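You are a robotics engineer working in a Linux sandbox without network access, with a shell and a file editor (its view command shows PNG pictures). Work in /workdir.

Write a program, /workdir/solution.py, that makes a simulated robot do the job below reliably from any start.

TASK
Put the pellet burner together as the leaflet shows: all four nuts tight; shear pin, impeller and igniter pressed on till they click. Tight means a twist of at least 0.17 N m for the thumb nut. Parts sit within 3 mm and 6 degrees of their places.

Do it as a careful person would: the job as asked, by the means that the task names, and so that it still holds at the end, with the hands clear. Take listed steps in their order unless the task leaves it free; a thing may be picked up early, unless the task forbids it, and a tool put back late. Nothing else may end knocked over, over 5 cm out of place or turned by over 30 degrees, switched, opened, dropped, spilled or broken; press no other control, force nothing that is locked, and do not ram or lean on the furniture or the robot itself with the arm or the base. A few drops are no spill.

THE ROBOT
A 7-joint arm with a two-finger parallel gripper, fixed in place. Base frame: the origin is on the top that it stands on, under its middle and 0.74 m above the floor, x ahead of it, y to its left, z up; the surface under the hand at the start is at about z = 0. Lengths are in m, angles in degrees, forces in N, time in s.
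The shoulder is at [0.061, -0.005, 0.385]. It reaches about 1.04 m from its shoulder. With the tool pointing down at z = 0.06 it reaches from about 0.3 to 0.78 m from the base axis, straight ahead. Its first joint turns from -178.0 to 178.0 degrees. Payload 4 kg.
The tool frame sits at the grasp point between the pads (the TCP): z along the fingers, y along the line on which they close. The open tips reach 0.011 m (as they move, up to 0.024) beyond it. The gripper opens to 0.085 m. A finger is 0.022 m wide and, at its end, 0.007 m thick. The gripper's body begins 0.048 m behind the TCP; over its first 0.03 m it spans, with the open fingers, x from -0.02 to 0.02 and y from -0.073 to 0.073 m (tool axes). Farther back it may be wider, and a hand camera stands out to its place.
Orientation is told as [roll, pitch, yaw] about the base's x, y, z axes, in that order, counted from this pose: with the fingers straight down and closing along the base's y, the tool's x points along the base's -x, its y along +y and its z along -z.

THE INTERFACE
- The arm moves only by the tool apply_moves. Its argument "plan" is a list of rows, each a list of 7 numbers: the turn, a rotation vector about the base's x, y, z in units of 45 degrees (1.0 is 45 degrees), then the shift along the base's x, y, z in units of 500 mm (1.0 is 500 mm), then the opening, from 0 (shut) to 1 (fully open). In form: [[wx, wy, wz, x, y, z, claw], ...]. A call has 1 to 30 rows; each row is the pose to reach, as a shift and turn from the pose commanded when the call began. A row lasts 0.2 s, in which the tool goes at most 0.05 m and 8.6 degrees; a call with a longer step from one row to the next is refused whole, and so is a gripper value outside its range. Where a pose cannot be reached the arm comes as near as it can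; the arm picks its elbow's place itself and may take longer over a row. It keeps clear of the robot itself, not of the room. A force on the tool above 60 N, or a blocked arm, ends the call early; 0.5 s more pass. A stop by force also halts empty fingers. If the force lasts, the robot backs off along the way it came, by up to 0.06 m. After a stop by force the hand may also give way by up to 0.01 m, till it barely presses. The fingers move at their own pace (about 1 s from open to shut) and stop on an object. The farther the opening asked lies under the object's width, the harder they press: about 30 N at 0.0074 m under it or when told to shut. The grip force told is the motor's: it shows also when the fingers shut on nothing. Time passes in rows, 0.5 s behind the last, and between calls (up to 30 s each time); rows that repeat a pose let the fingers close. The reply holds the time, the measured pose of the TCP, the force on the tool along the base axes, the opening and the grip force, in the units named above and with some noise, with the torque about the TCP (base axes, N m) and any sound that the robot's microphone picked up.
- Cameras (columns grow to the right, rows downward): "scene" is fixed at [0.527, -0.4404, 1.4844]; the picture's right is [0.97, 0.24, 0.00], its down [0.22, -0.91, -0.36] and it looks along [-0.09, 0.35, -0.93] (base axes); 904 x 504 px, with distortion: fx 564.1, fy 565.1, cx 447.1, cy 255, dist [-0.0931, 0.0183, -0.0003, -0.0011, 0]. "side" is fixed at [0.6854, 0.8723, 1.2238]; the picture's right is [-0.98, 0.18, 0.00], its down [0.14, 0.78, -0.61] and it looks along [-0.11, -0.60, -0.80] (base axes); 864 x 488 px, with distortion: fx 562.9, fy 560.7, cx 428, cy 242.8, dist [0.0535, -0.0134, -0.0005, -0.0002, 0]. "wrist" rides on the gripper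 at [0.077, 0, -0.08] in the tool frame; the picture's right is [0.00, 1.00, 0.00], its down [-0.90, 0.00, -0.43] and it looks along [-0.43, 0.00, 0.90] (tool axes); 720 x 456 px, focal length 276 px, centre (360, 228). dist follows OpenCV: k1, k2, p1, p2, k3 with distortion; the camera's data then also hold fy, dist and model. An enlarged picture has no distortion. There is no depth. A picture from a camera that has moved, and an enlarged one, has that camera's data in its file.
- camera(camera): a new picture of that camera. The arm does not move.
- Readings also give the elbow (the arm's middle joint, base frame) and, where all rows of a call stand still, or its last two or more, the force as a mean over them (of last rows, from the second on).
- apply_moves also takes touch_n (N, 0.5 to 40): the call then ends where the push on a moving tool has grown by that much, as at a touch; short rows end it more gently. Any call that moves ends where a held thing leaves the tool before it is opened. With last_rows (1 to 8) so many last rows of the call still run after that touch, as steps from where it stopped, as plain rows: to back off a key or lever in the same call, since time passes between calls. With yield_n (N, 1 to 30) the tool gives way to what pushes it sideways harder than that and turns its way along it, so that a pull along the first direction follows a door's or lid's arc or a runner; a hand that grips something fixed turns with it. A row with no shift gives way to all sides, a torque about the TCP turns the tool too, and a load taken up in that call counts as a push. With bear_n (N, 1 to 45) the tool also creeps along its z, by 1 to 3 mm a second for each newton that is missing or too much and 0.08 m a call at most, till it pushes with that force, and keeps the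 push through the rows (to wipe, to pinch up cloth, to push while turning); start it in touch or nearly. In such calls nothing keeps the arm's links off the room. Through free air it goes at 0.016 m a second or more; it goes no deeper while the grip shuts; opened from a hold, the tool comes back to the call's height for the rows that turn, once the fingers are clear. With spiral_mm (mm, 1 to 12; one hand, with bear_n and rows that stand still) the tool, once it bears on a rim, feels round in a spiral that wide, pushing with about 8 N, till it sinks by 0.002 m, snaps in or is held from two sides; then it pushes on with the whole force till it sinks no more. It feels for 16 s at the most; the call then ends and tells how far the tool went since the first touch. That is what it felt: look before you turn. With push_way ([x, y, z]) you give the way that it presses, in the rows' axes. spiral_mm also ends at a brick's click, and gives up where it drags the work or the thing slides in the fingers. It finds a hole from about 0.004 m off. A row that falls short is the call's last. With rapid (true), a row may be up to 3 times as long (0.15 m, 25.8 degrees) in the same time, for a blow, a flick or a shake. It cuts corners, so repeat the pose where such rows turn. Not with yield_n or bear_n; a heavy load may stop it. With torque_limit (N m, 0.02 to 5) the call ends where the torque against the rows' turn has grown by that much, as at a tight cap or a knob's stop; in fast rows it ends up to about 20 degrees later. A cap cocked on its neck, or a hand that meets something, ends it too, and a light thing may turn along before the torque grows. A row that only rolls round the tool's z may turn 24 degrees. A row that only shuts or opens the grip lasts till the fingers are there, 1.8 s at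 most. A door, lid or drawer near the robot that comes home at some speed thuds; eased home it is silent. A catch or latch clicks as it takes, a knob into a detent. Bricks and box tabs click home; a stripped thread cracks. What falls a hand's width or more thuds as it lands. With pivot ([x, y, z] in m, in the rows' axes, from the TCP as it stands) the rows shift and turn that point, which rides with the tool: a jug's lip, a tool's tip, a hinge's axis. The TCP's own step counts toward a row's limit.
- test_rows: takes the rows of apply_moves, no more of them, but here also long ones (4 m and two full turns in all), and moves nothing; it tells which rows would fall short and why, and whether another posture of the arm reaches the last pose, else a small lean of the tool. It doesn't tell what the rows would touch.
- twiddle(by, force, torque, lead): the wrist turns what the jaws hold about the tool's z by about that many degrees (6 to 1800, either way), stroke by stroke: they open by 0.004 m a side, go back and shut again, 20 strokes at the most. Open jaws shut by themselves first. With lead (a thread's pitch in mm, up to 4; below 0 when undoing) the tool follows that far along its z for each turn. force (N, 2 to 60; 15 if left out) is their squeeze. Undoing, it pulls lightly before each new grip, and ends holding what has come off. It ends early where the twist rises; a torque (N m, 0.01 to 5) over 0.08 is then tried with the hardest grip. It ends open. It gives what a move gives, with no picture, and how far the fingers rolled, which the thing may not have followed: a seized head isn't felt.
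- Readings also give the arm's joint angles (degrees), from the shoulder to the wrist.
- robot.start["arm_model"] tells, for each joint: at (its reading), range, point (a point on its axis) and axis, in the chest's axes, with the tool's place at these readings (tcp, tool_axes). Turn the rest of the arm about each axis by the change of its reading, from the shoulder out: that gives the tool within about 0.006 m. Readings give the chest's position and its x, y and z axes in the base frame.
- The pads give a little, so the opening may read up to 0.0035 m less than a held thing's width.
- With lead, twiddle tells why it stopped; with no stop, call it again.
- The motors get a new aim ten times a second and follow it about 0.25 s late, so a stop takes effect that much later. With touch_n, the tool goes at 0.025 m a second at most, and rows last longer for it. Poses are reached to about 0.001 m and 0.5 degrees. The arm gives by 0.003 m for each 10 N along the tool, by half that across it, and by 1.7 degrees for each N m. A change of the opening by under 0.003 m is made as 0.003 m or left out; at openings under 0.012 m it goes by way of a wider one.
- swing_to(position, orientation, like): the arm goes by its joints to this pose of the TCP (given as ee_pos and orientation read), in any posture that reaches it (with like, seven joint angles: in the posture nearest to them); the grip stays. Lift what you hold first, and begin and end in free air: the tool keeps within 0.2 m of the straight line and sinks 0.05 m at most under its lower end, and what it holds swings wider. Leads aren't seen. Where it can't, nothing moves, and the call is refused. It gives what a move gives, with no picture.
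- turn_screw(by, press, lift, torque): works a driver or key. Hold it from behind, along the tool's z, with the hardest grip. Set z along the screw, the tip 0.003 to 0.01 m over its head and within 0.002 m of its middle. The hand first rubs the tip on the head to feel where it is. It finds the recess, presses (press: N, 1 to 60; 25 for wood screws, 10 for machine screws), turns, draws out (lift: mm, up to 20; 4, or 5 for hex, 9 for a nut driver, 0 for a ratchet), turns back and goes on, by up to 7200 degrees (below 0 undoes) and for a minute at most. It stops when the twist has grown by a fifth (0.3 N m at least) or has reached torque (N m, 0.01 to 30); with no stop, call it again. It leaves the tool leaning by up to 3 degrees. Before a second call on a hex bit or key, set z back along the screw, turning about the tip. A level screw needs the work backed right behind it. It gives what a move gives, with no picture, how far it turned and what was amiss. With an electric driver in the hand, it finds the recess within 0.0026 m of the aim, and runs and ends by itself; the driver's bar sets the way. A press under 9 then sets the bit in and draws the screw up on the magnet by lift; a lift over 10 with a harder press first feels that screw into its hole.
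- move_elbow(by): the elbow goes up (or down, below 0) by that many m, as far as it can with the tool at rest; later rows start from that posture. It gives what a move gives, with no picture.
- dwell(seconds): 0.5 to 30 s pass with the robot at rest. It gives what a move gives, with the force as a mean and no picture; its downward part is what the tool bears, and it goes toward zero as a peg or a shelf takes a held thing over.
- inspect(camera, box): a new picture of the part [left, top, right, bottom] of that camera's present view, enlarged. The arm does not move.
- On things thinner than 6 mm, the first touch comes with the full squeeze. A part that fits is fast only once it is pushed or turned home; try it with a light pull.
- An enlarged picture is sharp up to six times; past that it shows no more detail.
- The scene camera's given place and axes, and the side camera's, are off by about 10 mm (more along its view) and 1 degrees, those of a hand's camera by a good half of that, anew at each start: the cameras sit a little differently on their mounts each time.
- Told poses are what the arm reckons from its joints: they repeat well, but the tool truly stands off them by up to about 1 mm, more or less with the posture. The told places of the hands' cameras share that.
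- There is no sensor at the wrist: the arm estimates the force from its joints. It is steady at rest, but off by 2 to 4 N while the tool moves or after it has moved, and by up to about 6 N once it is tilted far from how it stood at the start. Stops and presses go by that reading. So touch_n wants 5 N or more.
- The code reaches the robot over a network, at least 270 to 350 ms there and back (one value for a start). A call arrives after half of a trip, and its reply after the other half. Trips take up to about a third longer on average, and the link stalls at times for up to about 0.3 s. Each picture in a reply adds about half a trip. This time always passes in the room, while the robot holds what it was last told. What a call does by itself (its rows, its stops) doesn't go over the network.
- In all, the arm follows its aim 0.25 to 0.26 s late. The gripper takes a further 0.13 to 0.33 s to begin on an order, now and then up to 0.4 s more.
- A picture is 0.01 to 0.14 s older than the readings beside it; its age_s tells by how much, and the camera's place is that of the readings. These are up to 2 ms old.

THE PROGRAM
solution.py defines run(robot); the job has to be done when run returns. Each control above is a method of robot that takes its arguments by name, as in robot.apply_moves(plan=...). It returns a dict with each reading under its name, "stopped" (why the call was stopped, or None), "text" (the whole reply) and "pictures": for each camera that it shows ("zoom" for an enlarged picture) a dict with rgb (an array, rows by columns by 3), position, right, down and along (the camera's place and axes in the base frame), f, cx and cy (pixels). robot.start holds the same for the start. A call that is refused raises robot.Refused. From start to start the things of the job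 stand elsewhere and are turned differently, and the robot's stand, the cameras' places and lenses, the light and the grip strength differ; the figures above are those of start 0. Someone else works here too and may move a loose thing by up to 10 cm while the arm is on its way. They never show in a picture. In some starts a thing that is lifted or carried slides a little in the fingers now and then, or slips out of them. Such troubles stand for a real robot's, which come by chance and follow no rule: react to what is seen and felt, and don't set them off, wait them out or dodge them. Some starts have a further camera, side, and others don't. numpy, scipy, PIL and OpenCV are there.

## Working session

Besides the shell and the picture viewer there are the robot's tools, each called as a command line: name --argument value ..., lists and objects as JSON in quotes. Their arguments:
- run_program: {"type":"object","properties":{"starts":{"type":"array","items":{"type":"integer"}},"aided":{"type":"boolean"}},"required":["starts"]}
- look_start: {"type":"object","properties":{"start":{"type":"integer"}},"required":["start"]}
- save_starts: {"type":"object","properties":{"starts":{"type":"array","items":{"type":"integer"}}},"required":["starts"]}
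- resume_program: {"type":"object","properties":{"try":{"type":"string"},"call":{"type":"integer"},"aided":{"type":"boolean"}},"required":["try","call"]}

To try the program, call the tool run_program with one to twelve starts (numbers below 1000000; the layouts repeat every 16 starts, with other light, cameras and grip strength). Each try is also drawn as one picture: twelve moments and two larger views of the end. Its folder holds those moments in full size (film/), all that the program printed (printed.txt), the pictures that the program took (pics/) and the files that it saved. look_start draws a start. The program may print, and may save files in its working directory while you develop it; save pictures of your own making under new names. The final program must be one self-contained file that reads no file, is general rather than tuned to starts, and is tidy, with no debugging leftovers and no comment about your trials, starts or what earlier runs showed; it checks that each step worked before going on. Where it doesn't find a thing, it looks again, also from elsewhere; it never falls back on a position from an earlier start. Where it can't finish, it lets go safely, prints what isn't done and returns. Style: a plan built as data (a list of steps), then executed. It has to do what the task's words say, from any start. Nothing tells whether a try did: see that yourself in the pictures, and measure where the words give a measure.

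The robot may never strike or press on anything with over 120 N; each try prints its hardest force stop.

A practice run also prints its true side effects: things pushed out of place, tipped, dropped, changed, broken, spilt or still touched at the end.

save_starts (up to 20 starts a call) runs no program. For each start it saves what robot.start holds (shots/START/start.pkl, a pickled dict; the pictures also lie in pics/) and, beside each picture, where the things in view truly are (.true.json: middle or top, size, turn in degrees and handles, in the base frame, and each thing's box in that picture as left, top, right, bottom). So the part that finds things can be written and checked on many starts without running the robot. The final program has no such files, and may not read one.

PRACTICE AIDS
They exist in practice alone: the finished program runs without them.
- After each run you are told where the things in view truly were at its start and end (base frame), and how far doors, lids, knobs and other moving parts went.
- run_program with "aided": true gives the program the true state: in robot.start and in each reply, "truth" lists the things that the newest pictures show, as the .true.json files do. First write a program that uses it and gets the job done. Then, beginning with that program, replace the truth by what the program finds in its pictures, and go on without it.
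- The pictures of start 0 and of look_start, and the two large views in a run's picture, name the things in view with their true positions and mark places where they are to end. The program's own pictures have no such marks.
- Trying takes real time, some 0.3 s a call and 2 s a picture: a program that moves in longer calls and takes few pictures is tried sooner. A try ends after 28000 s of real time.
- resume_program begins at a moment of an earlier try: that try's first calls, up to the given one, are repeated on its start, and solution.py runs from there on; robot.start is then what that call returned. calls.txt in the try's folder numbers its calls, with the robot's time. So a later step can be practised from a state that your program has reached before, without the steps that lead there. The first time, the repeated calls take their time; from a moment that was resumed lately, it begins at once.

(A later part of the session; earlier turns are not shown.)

```bash
cd /workdir; cat src/j_plan.py src/d_w_search.py src/g_hand.py src/c_z.py
```

```text
# ---------------------------------------------------------------- the plan

@dataclass
class Step:
    part: str
    seat: np.ndarray        # on the host, or else on the chassis
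    entry: float            # mm over the seat at which the part first meets something
    host: str = None
    guide: str = None       # a part whose hole it passes on its way to the seat
    covers: tuple = ()      # the parts that it keeps in their places
    fasten: str = None      # the method of Fitter that makes it fast
    tight: float = 0.0      # mm over the seat at which it may stand until then
    drops: tuple = (0,)     # mm over the seat at which it may be let go
    push: float = TOUCH     # N with which it is lowered into the seat


PLAN = [
    Step('fan', at_mm(*FAN_AT, 0), 46),
    Step('pot', at_mm(*POT_AT, -45), 45),
    Step('guard', at_mm(*FAN_AT, 25), 21, covers=('fan',)),
    *(Step('nut', at_mm(*at, 33), 13, covers=('guard',), fasten='screw_down', tight=6.5) for at in FAN_STUDS),
    *(Step('nut', at_mm(*at, 3), 14.2, covers=('pot',), fasten='screw_down', tight=6.5) for at in POT_STUDS),
    Step('bearing', at_mm(-63.7, AXIS, 0), 7),
    Step('motor', at_mm(-145.6, AXIS, 0), 16.1),
    Step('auger', at_mm(43.1, 0, 18.4), 17, 'motor', covers=('bearing', 'motor'), drops=(0, 4, 6, 8, 10, 12, 14)),
    Step('pin', at_mm(43.1, 0, 6.5), 17.8, 'motor', 'auger', covers=('auger',), fasten='press_home', tight=6.5,
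         drops=(0, 6, 10), push=9),
    Step('impeller', at_mm(0, 6, 62.5), 12.1, 'motor', fasten='press_home', tight=3),
    Step('cover', at_mm(12, AXIS, 0), 32),
    Step('igniter', at_mm(*IGNITER_AT, -48), 48, fasten='press_home', tight=8),
    Step('spreader', at_mm(0, 0, 50.8), 8.5, 'pot'),
    Step('funnel', at_mm(-34.2, 0, 39), 8, 'cover', covers=('cover',)),
]
ATTEMPTS = 14


def left_to_do(fitters):
    return [fitter for fitter in fitters if not fitter.fitted]


def review(fitters):
    """Reopens the steps whose parts nothing keeps in place, as these may have been knocked since."""
    done = [fitter for fitter in fitters if fitter.fitted]
    covered = {part for fitter in done for part in fitter.step.covers}
    for fitter in done:
        if not fitter.step.fasten and fitter.step.part not in covered:
            fitter.reopen()


def carry_out(hand, fitters):
    while left_to_do(fitters):
        fitter = left_to_do(fitters)[0]
        try:
            if hand.load and not hand.holds():
                fitter.free_hand()
                review(fitters)
            else:
                fitter.fit()
                hand.bench.failures.clear()
        except Trouble as trouble:
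            print(f'{fitter.step.part}: {trouble}')
            hand.bench.failures.append(hand.goal)
            fitter.troubles += 1
            if fitter.troubles >= ATTEMPTS:
                raise Trouble(f'the {fitter.step.part} could not be fitted')


def withdraw(hand, fitter):
    """Lays down what is held and takes the hand up and clear."""
    with contextlib.suppress(Trouble):
        if hand.load and hand.holds():
            fitter.free_hand()
    with contextlib.suppress(Trouble):
        if hand.load and hand.holds():
            fitter.sink(hand.load.corners[:, 2].min() / MM + 3)
    with contextlib.suppress(Trouble):
        if hand.load:
            fitter.let_go(min(hand.load_width + 0.01, FULL_OPENING))
        hand.go([raised(hand.aim, hand.aim[2, 3] + 0.06), hand.kinematics.within_reach(raised(hand.aim, 0.3))])


def run(robot):
    hand = Hand(robot)
    scout = Scout(hand)
    fitters = [Fitter(scout, step) for step in PLAN]
    try:
        scout.set_up()
        scout.survey()
        carry_out(hand, fitters)
        review(fitters)
        carry_out(hand, fitters)
        print('The burner is put together.')
    except Trouble as trouble:
        print(f'Stopped, as {trouble}. Not fitted: {", ".join(fitter.step.part for fitter in left_to_do(fitters))}.')
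    withdraw(hand, (left_to_do(fitters) or fitters)[0])
# ---------------------------------------------------------------- finding things on the table

HUES = {'table': (0, 0), 'grey': (-0.145, 0.13), 'yellow': (0, -0.46), 'red': (0.8, 0.06), 'blue': (-0.57, 0.53),
        'wood': (0.12, -0.16)}


def colour_masks(view, table):
    """A mask for each colour name, in which glare counts too; table holds points that mostly show the bare table."""
    smooth = cv2.GaussianBlur(np.log(view.rgb.astype(np.float32) + 12), (0, 0), 1.5)
    uv = view.project(table)
    smooth -= np.median(sample(smooth, uv[:, :1], uv[:, 1:])[:, 0], 0)
    light, hue = smooth[..., 1], smooth[..., ::2] - smooth[..., 1:2]
    nearest = np.argmin([np.linalg.norm(hue - np.float32(value), axis=2) for value in HUES.values()], 0)
    masks = {name: nearest == k for k, name in enumerate(HUES)}
    masks['grey'] |= masks['table'] & (np.abs(light) > 0.9)
    masks['dark'], masks['white'] = masks['grey'] & (light < -0.3), masks['grey'] & (light > 0.1)
    masks['steel'] = masks['grey'] & (light > -0.8)
    masks['orange'] = masks['red'] | masks['yellow'] | masks['wood']
    glare = cv2.dilate(np.uint8(view.rgb[..., :2].min(2) > 245), np.ones((3, 3), np.uint8)) > 0
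    return {name: mask | glare for name, mask in masks.items()}


def mask_at(mask, uv):
    column, row = np.clip(uv, 0, np.array(mask.shape[::-1]) - 1).astype(int).T
    return mask[row, column]


def colour_match(model, T, view, masks, others):
    """The share of the model's coloured faces that has the right colour in the view."""
    eye = apply(inverse(T), view.eye)
    points = model.low + (model.high - model.low) * np.random.default_rng(0).random((400, 3))
    entry = model.entry(eye, points)
    shown = np.isfinite(entry.min(1)) & view.sees(apply(T, points), others)
    colours = np.array([solid.colour or '' for solid in model.solids])[entry.argmin(1)][shown]
    uv = view.project(apply(T, points[shown]))
    right = sum(mask_at(masks[colour], uv[colours == colour]).sum() for colour in set(colours) - {''})
    return right / max((colours != '').sum(), 1)


def search(kind, model, rest, view, masks, spots, others):
    """Likely poses, with their scores, of a part that lies like rest with its middle over one of the spots."""
    middle = apply(rest, model.middle)
    grown = cv2.morphologyEx(np.uint8(masks[kind.colour]), cv2.MORPH_OPEN, np.ones((3, 3), np.uint8))
    grown = cv2.morphologyEx(grown, cv2.MORPH_CLOSE, np.ones((35, 35), np.uint8))
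    grown = cv2.dilate(grown, np.ones((7 + 6 * (tilt_of(rest) > 1),) * 2, np.uint8)) > 0
    spots = spots[mask_at(grown, view.project(spots + middle[2] * UP))]
    cells = np.unique(np.floor(spots / [0.08, 0.08, 0.05]), axis=0, return_inverse=True)[1]
    yaws = np.arange(0, max(kind.period, 1) if abs(rest[2, 2]) > 0.99 else 360, min(15, 0.42 / model.radius))
    trials = []
    for cell in set(cells):
        here = spots[cells == cell]
        centre, best = here.mean(0), []
        for yaw in yaws:
            T = pose(centre, yaw=yaw) @ shifted(rest, -middle * [1, 1, 0])
            scores = scan(model, T, here - centre, view, 1.6 * MM, model.radius / 10)
            best.append((scores.max(), shifted(T, here[scores.argmax()] - centre)))
        trials += sorted(best, key=lambda trial: -trial[0])[:3]
    found = []
    for _, T in sorted(trials, key=lambda trial: -trial[0])[:6 + 3 * kind.count]:
        perched = apply(T, model.wire)[:, 2].min() > DECK * MM / 2 or (kind.rolls and tilt_of(rest) > 1)
        T = refine(model, T, [view], spread(5, 5, *((4, 4, 4) if perched else (1, 0.5, 0.5)), 8), (4, 3, 2, 2), others)
        hit, seen = match(model, T, [view], others)
        found.append((hit / kind.usual * min(1, seen / 0.75) * colour_match(model, T, view, masks, others) ** 0.5, T))
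    return found


def find_leaflet(chassis, views):
    """It stands behind the fan's side of the chassis and faces it."""
    shifts = grid(0.25, 0.07, 0, step=0.005) @ chassis[:3, :3].T
    sheet, trials = apply(chassis @ at_mm(0, 240, -DECK), LEAFLET.wire), []
    views = sorted(views, key=lambda view: -view.sees(sheet, [(BASE, np.eye(4))]).sum())[:2]
    for yaw in range(-12, 13, 2):
        T = chassis @ at_mm(0, 240, -DECK) @ pose(yaw=yaw)
        scores = sum(scan(LEAFLET, T, shifts, view, 3 * MM, 8 * MM) for view in views)
        trials.append((scores.max(), shifted(T, shifts[scores.argmax()])))
    T = max(trials, key=lambda trial: trial[0])[1]
    return refine(LEAFLET, T, views, spread(10, 10, 0.1, 0.01, 0.01, 3), (8, 6, 4, 3))
# ---------------------------------------------------------------- moving among the things

LOOSE_HEIGHT = 0.105     # no loose thing is taller
TRAVEL_ROOM = 0.02
SNAG = 16.0              # N by which a lift may grow heavier


def raised(T, height):
    return shifted(T, max(0.0, height - T[2, 3]) * UP)


class Hand(Arm):
    """The arm with the bench round it and the thing that it carries (load, at in_hand in the tool's frame)."""

    def __init__(self, robot):
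        self.bench = self.load = self.in_hand = self.load_width = self.goal = None
        super().__init__(robot)

    def note(self, reply):
        super().note(reply)
        if self.load:
            self.load.pose = self.tool @ self.in_hand
        return reply

    def holds(self):
        return self.reply['grip_force'] > 5 and -5 * MM < self.width - self.load_width < 9 * MM

    def hold(self):
        return Hold(None, inverse(self.in_hand), self.load_width)

    def room(self, tool):
        """How far the arm, the hand and its load stay from everything else with the tool there."""
        bench, load = self.bench, self.load
        gaps = [bench.hand_gap(tool, self.width, [load], TRAVEL_ROOM), bench.arm_gap(tool)]
        if load:
            gaps.append(gap(bounds(load.kind.model), tool @ self.in_hand, bench.obstacles([load]), TRAVEL_ROOM))
        return min(gaps)

    def hang(self, tool):
        """How far the hand and its load reach below the tool point."""
        points = (hand_boxes(self.width) * MM)[:, CORNER_PICKS].reshape(-1, 3)
        if self.load:
            points = np.vstack([points, apply(self.in_hand, self.load.kind.model.corners)])
        return -(points @ tool[2, :3]).min()

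    def route(self, goal):
        """The lowest way that passes over everything: poses to rise through, to swing through and to come down through."""
        kinematics, routes = self.kinematics, []
        lowest = LOOSE_HEIGHT + max(self.hang(self.aim), self.hang(goal))
        heights = lowest + np.array([0, 0.03, 0.06, 0.09, 0.13, 0.17, 0.22, 0.28])
        for outward, height in itertools.product((0, -0.12, 0.1, -0.25), heights):
            tops = [kinematics.within_reach(raised(T, height)) for T in (self.aim, goal)]
            ends = [kinematics.within_reach(shifted(T, outward * heading(kinematics.bearing(T[:3, 3])))) for T in tops]
            way = kinematics.way(*ends)
            aside = [T for top, end in zip(tops, ends) if outward for T in strides([end, top], 0.03, 90)]
            rooms = [self.room(T) for T in way + aside]
            least = min(rooms)
            if outward or min(T[2, 3] - self.hang(T) for T in way) < LOOSE_HEIGHT - 0.015:
                least = min(least, TRAVEL_ROOM / 2)
            legs = int(abs(kinematics.posture(way[-1])[0] - kinematics.posture(way[0])[0]) / 65) + 1
            swings = [way[k] for k in np.linspace(0, len(way) - 1, legs + 1).astype(int)[1:]]
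            routes.append((least + np.mean(rooms) / 8, least, [tops[0], ends[0]], swings, tops[1]))
            if least >= (TRAVEL_ROOM / 2 if outward else TRAVEL_ROOM):
                break
        _, least, *legs = max(routes, key=lambda route: route[0])
        if least < min(3 * MM, self.room(self.aim), self.room(goal)) - MM:
            raise Trouble('there is no free way')
        return legs

    def travel(self, goal, **options):
        """Goes up, over and down to the goal; the options hold for the way down."""
        self.goal = goal
        if np.linalg.norm((goal - self.aim)[:2, 3]) > 0.02 or angle_between(goal, self.aim) > 12:
            rise, swings, top = self.route(goal)
            if apart(rise[-1], self.aim) > 2 * MM:
                self.go([raised(self.aim, min(rise[0][2, 3], self.aim[2, 3] + 0.06)), *rise])
            for T in swings:
                self.swing(T)
            if apart(self.aim, goal) > 0.04:
                self.go([top, raised(goal, min(top[2, 3], goal[2, 3] + 0.035))])
        self.go([goal], **options)

    def lift_off(self):
        """Lifts the load clear of where it lies; from under the robot's plate it is drawn out sideways.
        False if it is caught on something."""
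        if self.room(self.aim) >= TRAVEL_ROOM:
            return True
        rises, model = [z * UP for z in np.arange(0.008, 0.11, 0.015)], self.load.kind.model
        path = [shifted(self.aim, rises[3])]

        def room(aside):
            poses = [shifted(self.aim, aside + rise) for rise in rises]
            reached = np.isfinite(self.kinematics.strain(poses[0]))
            return min(map(self.room, poses[1:])) + self.room(poses[0]) + self.room(between(self.aim, poses[0], 0.6)) + reached

        if min(gap(bounds(model), shifted(self.load.pose, rise), [(BASE, np.eye(4))], 0.01) for rise in rises) < 5 * MM:
            aside = max((length * heading(angle) for length in (0.03, 0.06) for angle in range(0, 360, 30)), key=room)
            path = [shifted(self.aim, shift) for shift in (rises[0], rises[0] + aside, rises[3] + aside)]
        return self.follow(path, step=0.005, touch_n=SNAG)

    def settle(self, T):
        """Takes out what the tool stands beside T."""
        for _ in range(3):
            miss = (T[:3, 3] - self.tool[:3, 3]) * [1, 1, 0]
            if np.linalg.norm(miss) > 0.4 * MM:
                self.go([shifted(self.aim, 0.55 * miss)])

    def go_to_look(self, T):
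        """Goes there and opens the empty fingers, so that they hide little."""
        self.travel(T)
        if self.opening < FULL_OPENING - MM and self.bench.hand_gap(self.aim, FULL_OPENING) > 5 * MM and not self.load:
            self.grip(FULL_OPENING)

    def viewpoint(self, place, distance, points, attempt=0):
        """A free tool pose whose camera looks at place from about that far and sees as many of the points as can be.
        The first attempt looks straight down, the others at a slant and from other sides."""
        options, bearing = [], self.kinematics.bearing(place)
        best_side, best_lean = ((0, 25.5), (60, 0), (-60, 0), (0, -15))[attempt % 4]
        for side, lean, extra in itertools.product(range(-90, 91, 30), (40, 25.5, 12, 0, -15, -30), (0, 0.06, 0.13)):
            T = hand_pose([0, 0, 0], bearing + side, lean)
            camera = T @ WRIST_CAMERA
            wanted = shifted(T, place - (distance + extra) * camera[:3, 2] - camera[:3, 3])
            T = self.kinematics.within_reach(raised(wanted, LOOSE_HEIGHT + 0.03))
            cost = abs(side - best_side) / 90 + abs(lean - best_lean) / 30 + (extra + apart(T, wanted)) / 0.05
            repeated = attempt > 0 and apart(T, self.aim) < 0.06
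            options.append((cost + 3 * repeated + self.kinematics.strain(T) + self.bench.doubt(T), T))

        def hidden(T):
            camera = Camera(T @ WRIST_CAMERA, self.mount, FULL_OPENING)
            seen = camera.sees(points[::len(points) // 150 + 1], self.bench.furniture())
            return 8 * (1 - seen.mean()) if self.room(T) >= TRAVEL_ROOM else np.inf, None

        best = cheapest(options, hidden)
        if best is None:
            raise Trouble('there is nowhere to look from')
        return best[1]
# ---------------------------------------------------------------- kinds of things and how to hold them

ANY_WAY, SQUARE, ALONG_X, ALONG_Y = tuple(range(0, 360, 10)), (0, 90, 180, 270), (0, 180), (90, 270)


@dataclass
class Grip:
    """Pads that close to width along one of the headings, on centre, their tips depth below it (mm, part's frame)."""
    width: float
    centre: tuple
    depth: float
    headings: tuple
    cost: float = 0.0
    slides: tuple = (0,)           # other places for the pads along the faces
    roll: int = 18                 # how far the hand may come leaning over one finger
    lean: int = 180                # how far it may lean about the line between the pads
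    span: float = 0.0              # how much of the part's length the pads have to cover
    frames: tuple = (np.eye(4),)   # the places on the part at which all this holds


def auger_grips():
    """By its square end, where it is apt to droop, or across two flights wherever they are uppermost."""
    along_flight = tuple(pose([angle / 15 * MM, 0, 0], turn([angle, 0, 0])) for angle in range(-270, 90, 5))
    faces = (np.eye(4), pose(rotation=turn([90, 0, 0])))
    return (Grip(12, (19, 0, 0), 4, ALONG_Y, 3, slides=(0, -3, 3, -6, 6), roll=6, lean=8, span=20, frames=faces),
            Grip(26, (95, 0, 10.4), 3.6, (22, 202), 1, roll=6, lean=0, frames=along_flight))


@dataclass(eq=False)
class Kind:
    name: str
    model: Model
    colour: str
    period: int            # the turn after which it looks and fits the same; 0 if it is round
    usual: float           # how well a clear picture of it matches
    balance: tuple = ()    # its centre of mass, in mm
    grips: tuple = ()
    count: int = 1
    rolls: bool = False    # whether it may lie rolled about its length, and fits upside down too
    topples: bool = True   # whether it may come to lie otherwise than upright

    def symmetries(self):
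        return [pose(yaw=yaw) for yaw in range(0, 360, self.period or 10)] + [pose(rotation=turn([180, 0, 0]))] * self.rolls

    def alike(self):
        """The turns with which it sits in its place as well."""
        return [pose(yaw=yaw) for yaw in ANY_WAY] if self.period <= 60 else self.symmetries

    def rests(self):
        """The poses in which it can lie on a level surface, from upright to upside down."""
        if not (self.grips and self.topples):
            return [np.eye(4)]
        if self.rolls:
            return [pose(-self.model.wire[:, 2].min() * UP, turn([roll, 0, 0])) for roll in (0, 30, -30, 60, -60, 90)]
        points, rests = self.model.wire, {}
        for normal in np.unique(ConvexHull(points).equations[:, :3].round(3), axis=0):
            tilt, side = np.degrees([np.arccos(np.clip(-normal[2], -1, 1)), np.arctan2(normal[1], normal[0])])
            T = pose(rotation=turn([0, tilt, 0])) @ pose(yaw=-side * (1 < tilt < 179))
            lying, (x, y, _) = apply(T, points) / MM, apply(T, self.balance)
            foot = cv2.convexHull(np.float32(lying[lying[:, 2] < lying[:, 2].min() + 0.4, :2]))
            if cv2.pointPolygonTest(foot, (x, y), True) > -1 and cv2.arcLength(foot, True) > 20:
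                T = T if self.period else pose(rotation=turn([0, tilt, 0]))
                key = round(tilt / 12), round(wrap(side + 1, self.period or 1) / 25) * (6 < tilt < 174)
                rests.setdefault(key, []).append((cv2.contourArea(foot), shifted(T, -lying[:, 2].min() * MM * UP)))
        return [max(rests[key], key=lambda rest: rest[0])[1] for key in sorted(rests)]


KINDS = {kind.name: kind for kind in (
    Kind('fan', fan_model(), 'dark', 90, 0.72, (0, 0, 12), (Grip(60, (0, 0, 16), 8, SQUARE, slides=(0, -17, 17)),)),
    Kind('pot', pot_model(), 'dark', 180, 0.8, (0, 0, 28), (Grip(62.2, (0, 0, 54.5), 6.5, ANY_WAY, roll=12),)),
    Kind('guard', guard_model(), 'blue', 90, 0.75, (0, 0, 4),
         (Grip(60, (0, 0, 5), 3, SQUARE, slides=(0, -21, 21), roll=0),), topples=False),
    Kind('nut', nut_model(), 'yellow', 0, 0.8, (0, 0, 15),
         (Grip(24.7, (0, 0, 17.4), 8, ANY_WAY), Grip(13.2, (0, 0, 5), 5, ANY_WAY, 1, roll=0)), count=4),
    Kind('bearing', bearing_model(), 'white', 180, 0.7, (0, 0, 12),
         (Grip(11.8, (0, 0, 17), 7.5, ALONG_X, 0.3), Grip(30, (0, 0, 19), 8.5, ALONG_Y))),
    Kind('motor', motor_model(), 'grey', 360, 0.76, (2, 0, 25),
         (Grip(49.4, (0, 0, 29), 10, ALONG_Y), Grip(42.8, (0, 0, 32), 6.5, ALONG_X, 0.5))),
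    Kind('auger', auger_model(), 'steel', 360, 0.62, (88, 0, 0), auger_grips(), rolls=True),
    Kind('impeller', impeller_model(), 'white', 60, 0.74, (0, 0, 8),
         (Grip(16.2, (0, 0, 16), 5.8, ANY_WAY, roll=6), Grip(52.6, (0, 0, 4.3), 5, tuple(range(0, 360, 60)), 4, roll=0))),
    Kind('pin', pin_model(), 'red', 0, 0.82, (0, 0, 23.5),
         (Grip(18, (0, 0, 25.5), 4.5, ANY_WAY, roll=6), Grip(4.8, (0, 0, 8), 7, ANY_WAY, 1, roll=0))),
    Kind('igniter', igniter_model(), 'white', 0, 0.8, (0, 0, 47), (Grip(17.2, (0, 0, 62), 9, ANY_WAY, roll=6),)),
    Kind('cover', cover_model(), 'red', 360, 0.88, (0, 0, 27),
         (Grip(48.8, (0, 0, 30), 10, ALONG_Y, slides=(0, -15, 15, -30, 30, -45, 45)),
          Grip(31.8, (-34.2, 0, 44), 3.7, ALONG_X, 1.5, roll=6))),
    Kind('spreader', spreader_model(), 'steel', 0, 0.72, (0, 0, 22),
         (Grip(54.8, (0, 0, 37), 8, ANY_WAY, roll=12), Grip(62.4, (0, 0, 10), 6, ANY_WAY, 3, roll=0))),
    Kind('funnel', funnel_model(), 'grey', 90, 0.8, (0, 0, 28),
         (Grip(52.2, (0, 0, 39), 8, SQUARE, slides=(0, -12, 12)), Grip(23.5, (0, 0, 4), 4, SQUARE, 2, roll=0))),
    Kind('stand', block_model(), 'wood', 360, 0.8),
    Kind('rest', rest_model(), 'wood', 360, 0.6),
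    Kind('mug', mug_model(), 'yellow', 0, 0.7))}


def filled_stand(names):
    """The wooden stand as it looks with these parts in it."""
    parts = [piece.moved(IN_STAND[name]) for name in names for piece in KINDS[name].model.pieces]
    return Model(KINDS['stand'].model.pieces + parts)
```

```bash
cd /workdir; cat src/f_bench.py
```

```text
# ---------------------------------------------------------------- what is where, and what the arm would touch

@dataclass(eq=False)
class Thing:
    kind: Kind
    pose: np.ndarray
    score: float = 1.0
    seated: np.ndarray = None      # its pose on the chassis once it is fitted

    @property
    def body(self):
        return self.kind.model, self.pose

    @property
    def middle(self):
        return apply(self.pose, self.kind.model.middle)

    @property
    def corners(self):
        return apply(self.pose, self.kind.model.wire)

    @property
    def stands(self):
        """Whether it is the right way up on the table or on its wooden rest."""
        return (self.kind.rolls or tilt_of(self.pose) < 8) and self.corners[:, 2].min() < 0.02


CORNER_PICKS = np.array(list(itertools.product((0, 1), (2, 3), (4, 5))))


def gap(boxes, frame, bodies, most):
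    """The least distance, up to most, from boxes (rows of x0, x1, y0, y1, z0, z1 in frame) to (model, pose) pairs."""
    low, high = boxes[:, 0::2], boxes[:, 1::2]
    outer_low, outer_high = low.min(0) - most, high.max(0) + most
    corners, back = boxes[:, CORNER_PICKS].reshape(-1, 3), inverse(frame)
    for model, T in bodies:
        M = back @ T
        middle = apply(M, model.middle)
        if np.linalg.norm(middle - np.clip(middle, outer_low, outer_high)) > model.radius:
            continue
        most = min(most, model.distance(apply(inverse(M), corners)).min())
        points = apply(M, model.wire)
        points = points[np.all((points > outer_low) & (points < outer_high), axis=1)][:, None]
        if len(points):
            over = np.maximum(low - points, points - high)
            most = min(most, (np.linalg.norm(np.maximum(over, 0), axis=2) + np.minimum(over.max(2), 0)).min())
    return most


def clearance(points, bodies):
    """Roughly how far each point lies from the nearest of the (model, pose) pairs."""
    return np.min([model.distance(apply(inverse(T), points)) for model, T in bodies], 0)


def bounds(model):
    return np.stack([model.wire.min(0), model.wire.max(0)], 1).reshape(1, 6)


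class Bench:
    def __init__(self, kinematics, chassis):
        self.kinematics, self.leaflet, self.things = kinematics, None, []
        self.chassis = self.surveyed = chassis     # as last seen from close by, and as seen from all round
        self.failures = []         # tool poses at which the present step has gone wrong

    def named(self, name, fitted=False):
        return [thing for thing in self.things if thing.kind.name == name and (thing.seated is not None) == fitted]

    @property
    def table(self):
        return shifted(self.chassis, -self.chassis[2, 3] * UP)

    def loose(self):
        return [thing for thing in self.things if thing.seated is None]

    def fitted(self):
        return [thing for thing in self.things if thing.seated is not None]

    def place_chassis(self, T):
        """Takes a new sighting of the chassis, unless it is farther off than the arm ever errs."""
        if np.all(abs((T - self.surveyed)[:3, 3]) < np.array([3, 3, 1.7]) * MM) and angle_between(T, self.surveyed) < 0.5:
            self.chassis = T
            for thing in self.fitted():
                thing.pose = T @ thing.seated

    def furniture(self):
        return [(CHASSIS, self.chassis), (BASE, np.eye(4))] + [(LEAFLET, self.leaflet)] * (self.leaflet is not None)

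    def bodies(self, but=()):
        return self.furniture() + [thing.body for thing in self.things if thing not in but]

    def obstacles(self, but=()):
        handles = [(MUG_HANDLE, mug.pose) for mug in self.named('mug')]
        return self.bodies(but) + handles + [(ROOM, self.table)]

    def spots(self, step):
        """Places on the table within the arm's reach."""
        spots = apply(self.table, grid(0.64, 0.43, 0, step=step) + [0, 0.012, 0])
        return spots[np.linalg.norm(spots - self.kinematics.shoulder, axis=1) < 1.08]

    def over_chassis(self, points):
        return CHASSIS.distance(apply(inverse(self.chassis), points) * [1, 1, 0]) <= MM

    def open_spots(self, step):
        """Points just over the table or the chassis where a thing could lie."""
        spots = self.spots(step) + 0.015 * UP
        spots[self.over_chassis(spots)] += (DECK + 25) * MM * UP
        return spots[clearance(spots, self.furniture()) > 0.015]

    def perches(self, height):
        """Places at that height over the chassis where a thing could lie on it or on what is fitted to it."""
        spots = apply(self.chassis, grid(0.18, 0.097, 0, step=0.004) + height * UP)
        return spots[clearance(spots, self.furniture() + [thing.body for thing in self.fitted()]) < 0.016]

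    def doubt(self, tool):
        """What speaks against coming once more as the hand came when something went wrong."""
        return sum(1.0 for T in self.failures if apart(T, tool) < 0.13 and np.trace(T[:3, :3].T @ tool[:3, :3]) > 2.96)

    def hand_gap(self, tool, opening, but=(), most=0.008):
        return gap(hand_boxes(opening) * MM, tool, self.obstacles(but), most)

    def arm_gap(self, tool):
        """How far the upper arm and the forearm stay from what is tall."""
        joints = self.kinematics.forward(self.kinematics.posture(tool))[1]
        points = dotted(joints[[1, 3]], joints[[3, 5]], 0.02)
        tall = [(ROOM, self.table), (MAST, np.eye(4))] + self.furniture()[2:]
        return clearance(points, tall).min() - ARM_RADIUS


# ---------------------------------------------------------------- choosing a hold

LEANS = np.unique(np.outer([1, -1], [0, 2, 5, 8, 12, 16, *range(20, 60, 5), *range(60, 181, 10)]))
PAD_HALF_WIDTH = 11.0
STROKE_PLAY = 0.009  # by which the fingers open between two strokes on a nut
STROKE_STEP = 15     # degrees between the poses of a stroke
STEEPEST = 0.56      # cosine of the farthest that the fingers may lean from straight down


@dataclass
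class Hold:
    """The tool's pose in a part's frame before and after the pads shut, and the width of the part there."""
    coming: np.ndarray
    tool: np.ndarray
    width: float
    cost: float = 0.0


def tool_tilt(T):
    return 180 - tilt_of(T)


def pad_places(grip, lean, height, down):
    """How far aside and how deep (mm) the pads may go, their tips above the ground.  Their corners stay within the
    grip's depth; a hand that leans far may also go past it."""
    aside, sine, cosine = np.array([0, -4, 4, -7, 7, -9, 9]), np.sin(np.radians(lean)), np.cos(np.radians(lean))
    needed, corner = grip.span * abs(sine), PAD_HALF_WIDTH * abs(sine) + aside * sine
    free = height - PAD_HALF_WIDTH * abs(down[0]) + aside * down[0] - abs(down[1]) * (grip.width / 2 + 12)
    free = np.minimum(free / down[2], max(grip.depth, needed))
    within = np.minimum(free, (max(grip.depth, needed) - corner) / max(abs(cosine), 0.1))
    within[within * abs(cosine) + corner < needed - 1] = 0
    for depth in (within,) if abs(lean) <= 45 or grip.span else (within, free) if abs(lean) <= 90 else (free,):
        best = np.argmax(np.minimum(depth, 5) + 0.2 * depth - 0.25 * abs(aside))
        if depth[best] > 0.8:
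            yield aside[best], depth[best]


def possible_holds(thing, rolled):
    """The holds that come square on to the thing, or those that come rolled."""
    ground, holds = thing.corners[:, 2].min(), []
    for grip in thing.kind.grips:
        rolls = [roll for roll in range(-grip.roll, grip.roll + 1, 6) if bool(roll) == rolled]
        for frame, side, slide, roll in itertools.product(grip.frames, grip.headings, grip.slides, rolls):
            centre, leaning = (grip.centre + slide * heading(side + 90)) * MM, turn(roll * heading(side + 90))
            upward = (thing.pose @ frame)[2, :3] @ leaning
            height = (apply(thing.pose @ frame, centre)[2] - ground) / MM - 1.9
            for lean in LEANS[abs(LEANS) <= grip.lean] if abs(upward @ heading(side)) < 0.75 else ():
                square_on = hand_pose(centre, side + 90, lean)[:3, :3]
                down = -upward @ square_on
                for aside, depth in pad_places(grip, lean, height, down) if down[2] > STEEPEST else ():
                    reach = pose([-aside * MM, 0, depth * MM - tip_reach(grip.width * MM)])
                    coming, tool = (frame @ pose(centre, R) @ reach for R in (leaning @ square_on, square_on))
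                    cost = (min(abs(lean), 180 - abs(lean)) + tool_tilt(thing.pose @ coming)) / 24 + abs(roll) / 6
                    holds.append(Hold(coming, tool, grip.width * MM, grip.cost + cost + abs(slide) / 25 + abs(aside) / 40))
    return holds


def backed(tool, distance):
    return shifted(tool, -distance * tool[:3, 2])


def hover_over(thing, tool):
    """The tool drawn back along its fingers until it has the thing in full view."""
    reach = (thing.corners - tool[:3, 3]) @ tool[:3, 2]
    return backed(tool, max(0.06, 0.045 - reach.min()))


def pads_only(thing, hold, margin=0.8 * MM):
    """Whether the hand touches the thing with nothing but its pads."""
    return gap(hand_boxes(hold.width + 3 * MM) * MM, thing.pose @ hold.tool, [thing.body], MM) >= margin - MM


def pick_cost(bench, thing, hold, margin=0.8 * MM):
    """What speaks against taking the thing with this hold, and the opening to come with."""
    tool = thing.pose @ hold.coming
    hover = hover_over(thing, tool)
    cost = max(map(bench.kinematics.lift_strain, (tool, hover))) + bench.doubt(tool)
    if np.isfinite(cost) and bench.arm_gap(tool) > 0.01 and pads_only(thing, hold, margin):
        for extra, play in enumerate((7, 4.5, 2.5, 1.2)):
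            opening = min(hold.width + 2 * (play + angle_between(hold.coming, hold.tool) * hold.width * 5) * MM, FULL_OPENING)
            least = bench.hand_gap(tool, opening, [thing])
            if least > margin and gap(hand_boxes(opening) * MM, tool, [thing.body], MM) > margin - 0.3 * MM:
                way = min(bench.hand_gap(between(tool, hover, share), opening, [thing]) for share in (0.25, 0.5, 0.75, 1))
                if way > margin + max(3.2 - 1.5 * extra, 0) * MM:
                    return cost + (0, 0.7, 2.5, 8)[extra] + max(0, 5 - way / MM) / 4, opening
    return np.inf, None


def set_cost(bench, thing, tool, width):
    """What speaks against letting go of the thing with the tool there, and the opening for it."""
    kinematics, coming = bench.kinematics, [shifted(tool, height * UP) for height in (0, 0.012, 0.03, 0.06)]
    cost = max(kinematics.lift_strain(tool), kinematics.strain(backed(tool, 0.045)), kinematics.strain(coming[-1]))
    if np.isinf(cost) or bench.arm_gap(tool) < 0.01:
        return np.inf, None
    cost += bench.doubt(tool)
    down, best = min(bench.hand_gap(T, width, [thing]) for T in coming), (np.inf, None)
    for extra, play in enumerate((5, 2.5) if down > -MM else ()):
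        if cost + 0.7 * extra < best[0]:
            opening = min(width + 2 * play * MM, FULL_OPENING)
            least = min(down, *(bench.hand_gap(backed(tool, back), opening, [thing]) for back in (0, 0.015, 0.04))) / MM
            total = cost + 0.7 * extra + max(0, 4 - least) ** 2 / 7 + steep((least + 1) / 2)
            best = (total, opening) if total < best[0] else best
    return best


def cheapest(options, further_cost, best=None):
    """Of (cost, option) pairs, the (cost, option, detail) that is cheapest with its further cost, unless best is."""
    for cost, option in sorted(options, key=lambda pair: pair[0]):
        if best and cost >= best[0]:
            break
        more, detail = further_cost(option)
        if cost + more < (best[0] if best else np.inf):
            best = (cost + more, option, detail)
    return best


def falls_back(kind, T, tip):
    """Whether a part that is tipped by this rotation vector from lying like T would fall back when it is let go."""
    for share in (0.5, 1):
        points = (kind.model.wire - np.array(kind.balance) * MM) @ (turn(share * tip) @ T[:3, :3]).T
        foot = points[points[:, 2].argmin()]
        if foot @ unit(np.cross(tip, UP)) < -0.2 * foot[2]:
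            return False
    return True


def best_rest(kind, hold):
    """How a part that is held so is best let go on the table, to lie as nearly upright as can be: the cost, the pose in
    which it is let go, and the pose in which it comes to lie."""
    hand = apply(hold.tool, (hand_boxes(hold.width + 0.01) * MM)[:, CORNER_PICKS].reshape(-1, 3))
    options = []
    for rest in kind.rests:
        lying = min((rest @ symmetry for symmetry in kind.symmetries), key=lambda T: tool_tilt(T @ hold.tool))
        lying = shifted(lying, -apply(lying, kind.model.middle) * [1, 1, 0])
        for short in {max(0.0, tool_tilt(lying @ hold.tool) - lean) for lean in (50, 42, 35, 28)}:
            tip = short * unit(np.cross(UP, (lying @ hold.tool)[:3, 2]))
            if short < 3 or (short < 65 and falls_back(kind, lying, tip)):
                T = turned(lying, tip, apply(lying, kind.model.middle))
                T = shifted(T, -apply(T, kind.model.wire)[:, 2].min() * UP)
                fall = max(0.0, 1.0 - apply(T, hand)[:, 2].min() / MM)
                if fall < 15:
                    cost = tilt_of(rest) / 5 + tool_tilt(T @ hold.tool) / 12 + short / 4 + fall
                    options.append((cost, shifted(T, fall * MM * UP), lying))
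    return min(options, key=lambda option: option[0], default=(np.inf, None, None))


def crowding(bench, thing, spots):
    """What speaks against having the thing at each of these spots of the table."""
    free = clearance(spots + 0.004 * UP, bench.obstacles([thing])[:-1])
    edge = np.min([0.65, 0.42] - np.abs(apply(inverse(bench.chassis), spots)[:, :2]), axis=1)
    radius = np.linalg.norm((spots - bench.kinematics.shoulder)[:, :2], axis=1)
    return np.abs(radius - 0.48) / 0.15 + np.maximum(thing.kind.model.radius + 0.07 - np.minimum(free, edge - 0.04), 0) / 0.02


def free_round(bench, thing, T):
    """How far the thing, at pose T, would be from everything but the table."""
    return gap(bounds(thing.kind.model), shifted(T, 2 * MM * UP), bench.obstacles([thing])[:-1], 0.02)


def parking_place(bench, thing, hold, rest, lying, next_holds):
    """A pose like rest on the table, clear of everything and in easy reach, from where the thing can be taken with one
    of the next holds once it has come to lie; and the opening to let go with."""
    spots = bench.spots(0.03)
    costs = crowding(bench, thing, spots) + np.linalg.norm(spots - thing.middle, axis=1)
    options = [(costs[k], pose(spots[k], yaw=yaw) @ rest) for k in np.argsort(costs)[:80:2] for yaw in range(0, 360, 30)]

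    def cost_of(T):
        cost, opening = set_cost(bench, thing, T @ hold.tool, hold.width)
        if np.isinf(cost) or free_round(bench, thing, T) < 0.015:
            return np.inf, None
        thing.pose = T @ inverse(rest) @ lying
        again = np.clip(np.sort([pick_cost(bench, thing, other)[0] for other in next_holds] or [0])[:3] - 1.5, 0, 8)
        cramped = 1 - bench.hand_gap(backed(T @ hold.tool, 0.06), opening, [thing], 0.03) / 0.03
        return cost + 2 * cramped + 0.75 * again[0] + 0.25 * again[-1], opening

    best = cheapest(options, cost_of)
    if best is None:
        raise Trouble(f'there is no room to lay the {thing.kind.name} down')
    return best[1:]


# ---------------------------------------------------------------- working with the finger tips

def fingertip_poses(bench, point):
    """Poses of the shut hand with the lowest edge of its tips at the point, and what speaks against each."""
    bearing = bench.kinematics.bearing(point)
    for side, lean in itertools.product(range(-120, 121, 30), (0, -6, -12, -20, -30, 12, 25)):
        tool = hand_pose(point, bearing + side, lean) @ pose([np.sign(lean) * PAD_HALF_WIDTH * MM, 0, -tip_reach(0)])
        yield abs(lean) / 10 + bench.kinematics.lift_strain(tool) + bench.doubt(tool), tool


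def best_push(bench, thing):
    """The tool's pose at the start of a push that takes the thing to a freer place, and the shift of that push."""
    options, low = [], thing.corners[:, 2].min()
    for angle, length in itertools.product(range(0, 360, 20), (0.035, 0.07)):
        way = heading(angle)
        gaps = [free_round(bench, thing, shifted(thing.pose, share * length * way)) for share in (0.35, 0.7, 1)]
        if min(gaps) > 0 and gaps[-1] > 5 * MM:
            behind = thing.middle + (((thing.corners - thing.middle) @ way).min() - 0.018) * way
            crowded = crowding(bench, thing, (thing.middle + length * way)[None] * [1, 1, 0])[0]
            for cost, tool in fingertip_poses(bench, np.r_[behind[:2], low + 4 * MM]):
                options.append((crowded + cost / 2, (tool, (length + 0.006) * way)))

    def cost_of(option):
        tool, shift = option
        coming = min(bench.hand_gap(backed(tool, distance), 0) for distance in (0, 0.02, 0.04, 0.08))
        clear = coming > 2 * MM and min(bench.hand_gap(shifted(tool, share * shift), 0, [thing]) for share in (0.5, 1)) > 2 * MM
        return bench.kinematics.strain(shifted(tool, shift)) if clear and bench.arm_gap(tool) > 0.01 else np.inf, None

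    best = cheapest(options, cost_of)
    if best is None:
        raise Trouble(f'the {thing.kind.name} can be neither held nor pushed')
    return best[1]


def best_stroke(bench, nut):
    """The poses of the tool along the longest clockwise stroke that it can give the nut."""
    grip = nut.kind.grips[0]
    head, best = apply(nut.pose, np.array(grip.centre) * MM), (0, None)
    for lean, side in itertools.product(range(0, 30, 4), (0, -30, 30, -60, 60)):
        reach = pose([0, 0, 6 * MM - tip_reach(grip.width * MM)])
        arc = [hand_pose(head, bench.kinematics.bearing(head) + side + angle, -lean) @ reach
               for angle in range(75, -76, -STROKE_STEP)]
        if 10 - lean / 4 > best[0]:
            free = [max(map(bench.kinematics.strain, (T, backed(T, 0.03)))) < 2.5
                    and bench.hand_gap(shifted(T, -7 * MM * UP), grip.width * MM + STROKE_PLAY, [nut]) > 2 * MM for T in arc]
            for good, run in itertools.groupby(zip(free, arc), key=lambda pair: pair[0]):
                poses = [T for _, T in run]
                if good and len(poses) > 2 and len(poses) - 1 - lean / 4 > best[0]:
                    best = (len(poses) - 1 - lean / 4, poses[:len(poses) - 1 + len(poses) % 2])
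    if best[1] is None:
        raise Trouble('there is no room to turn the nut')
    return best[1]
```

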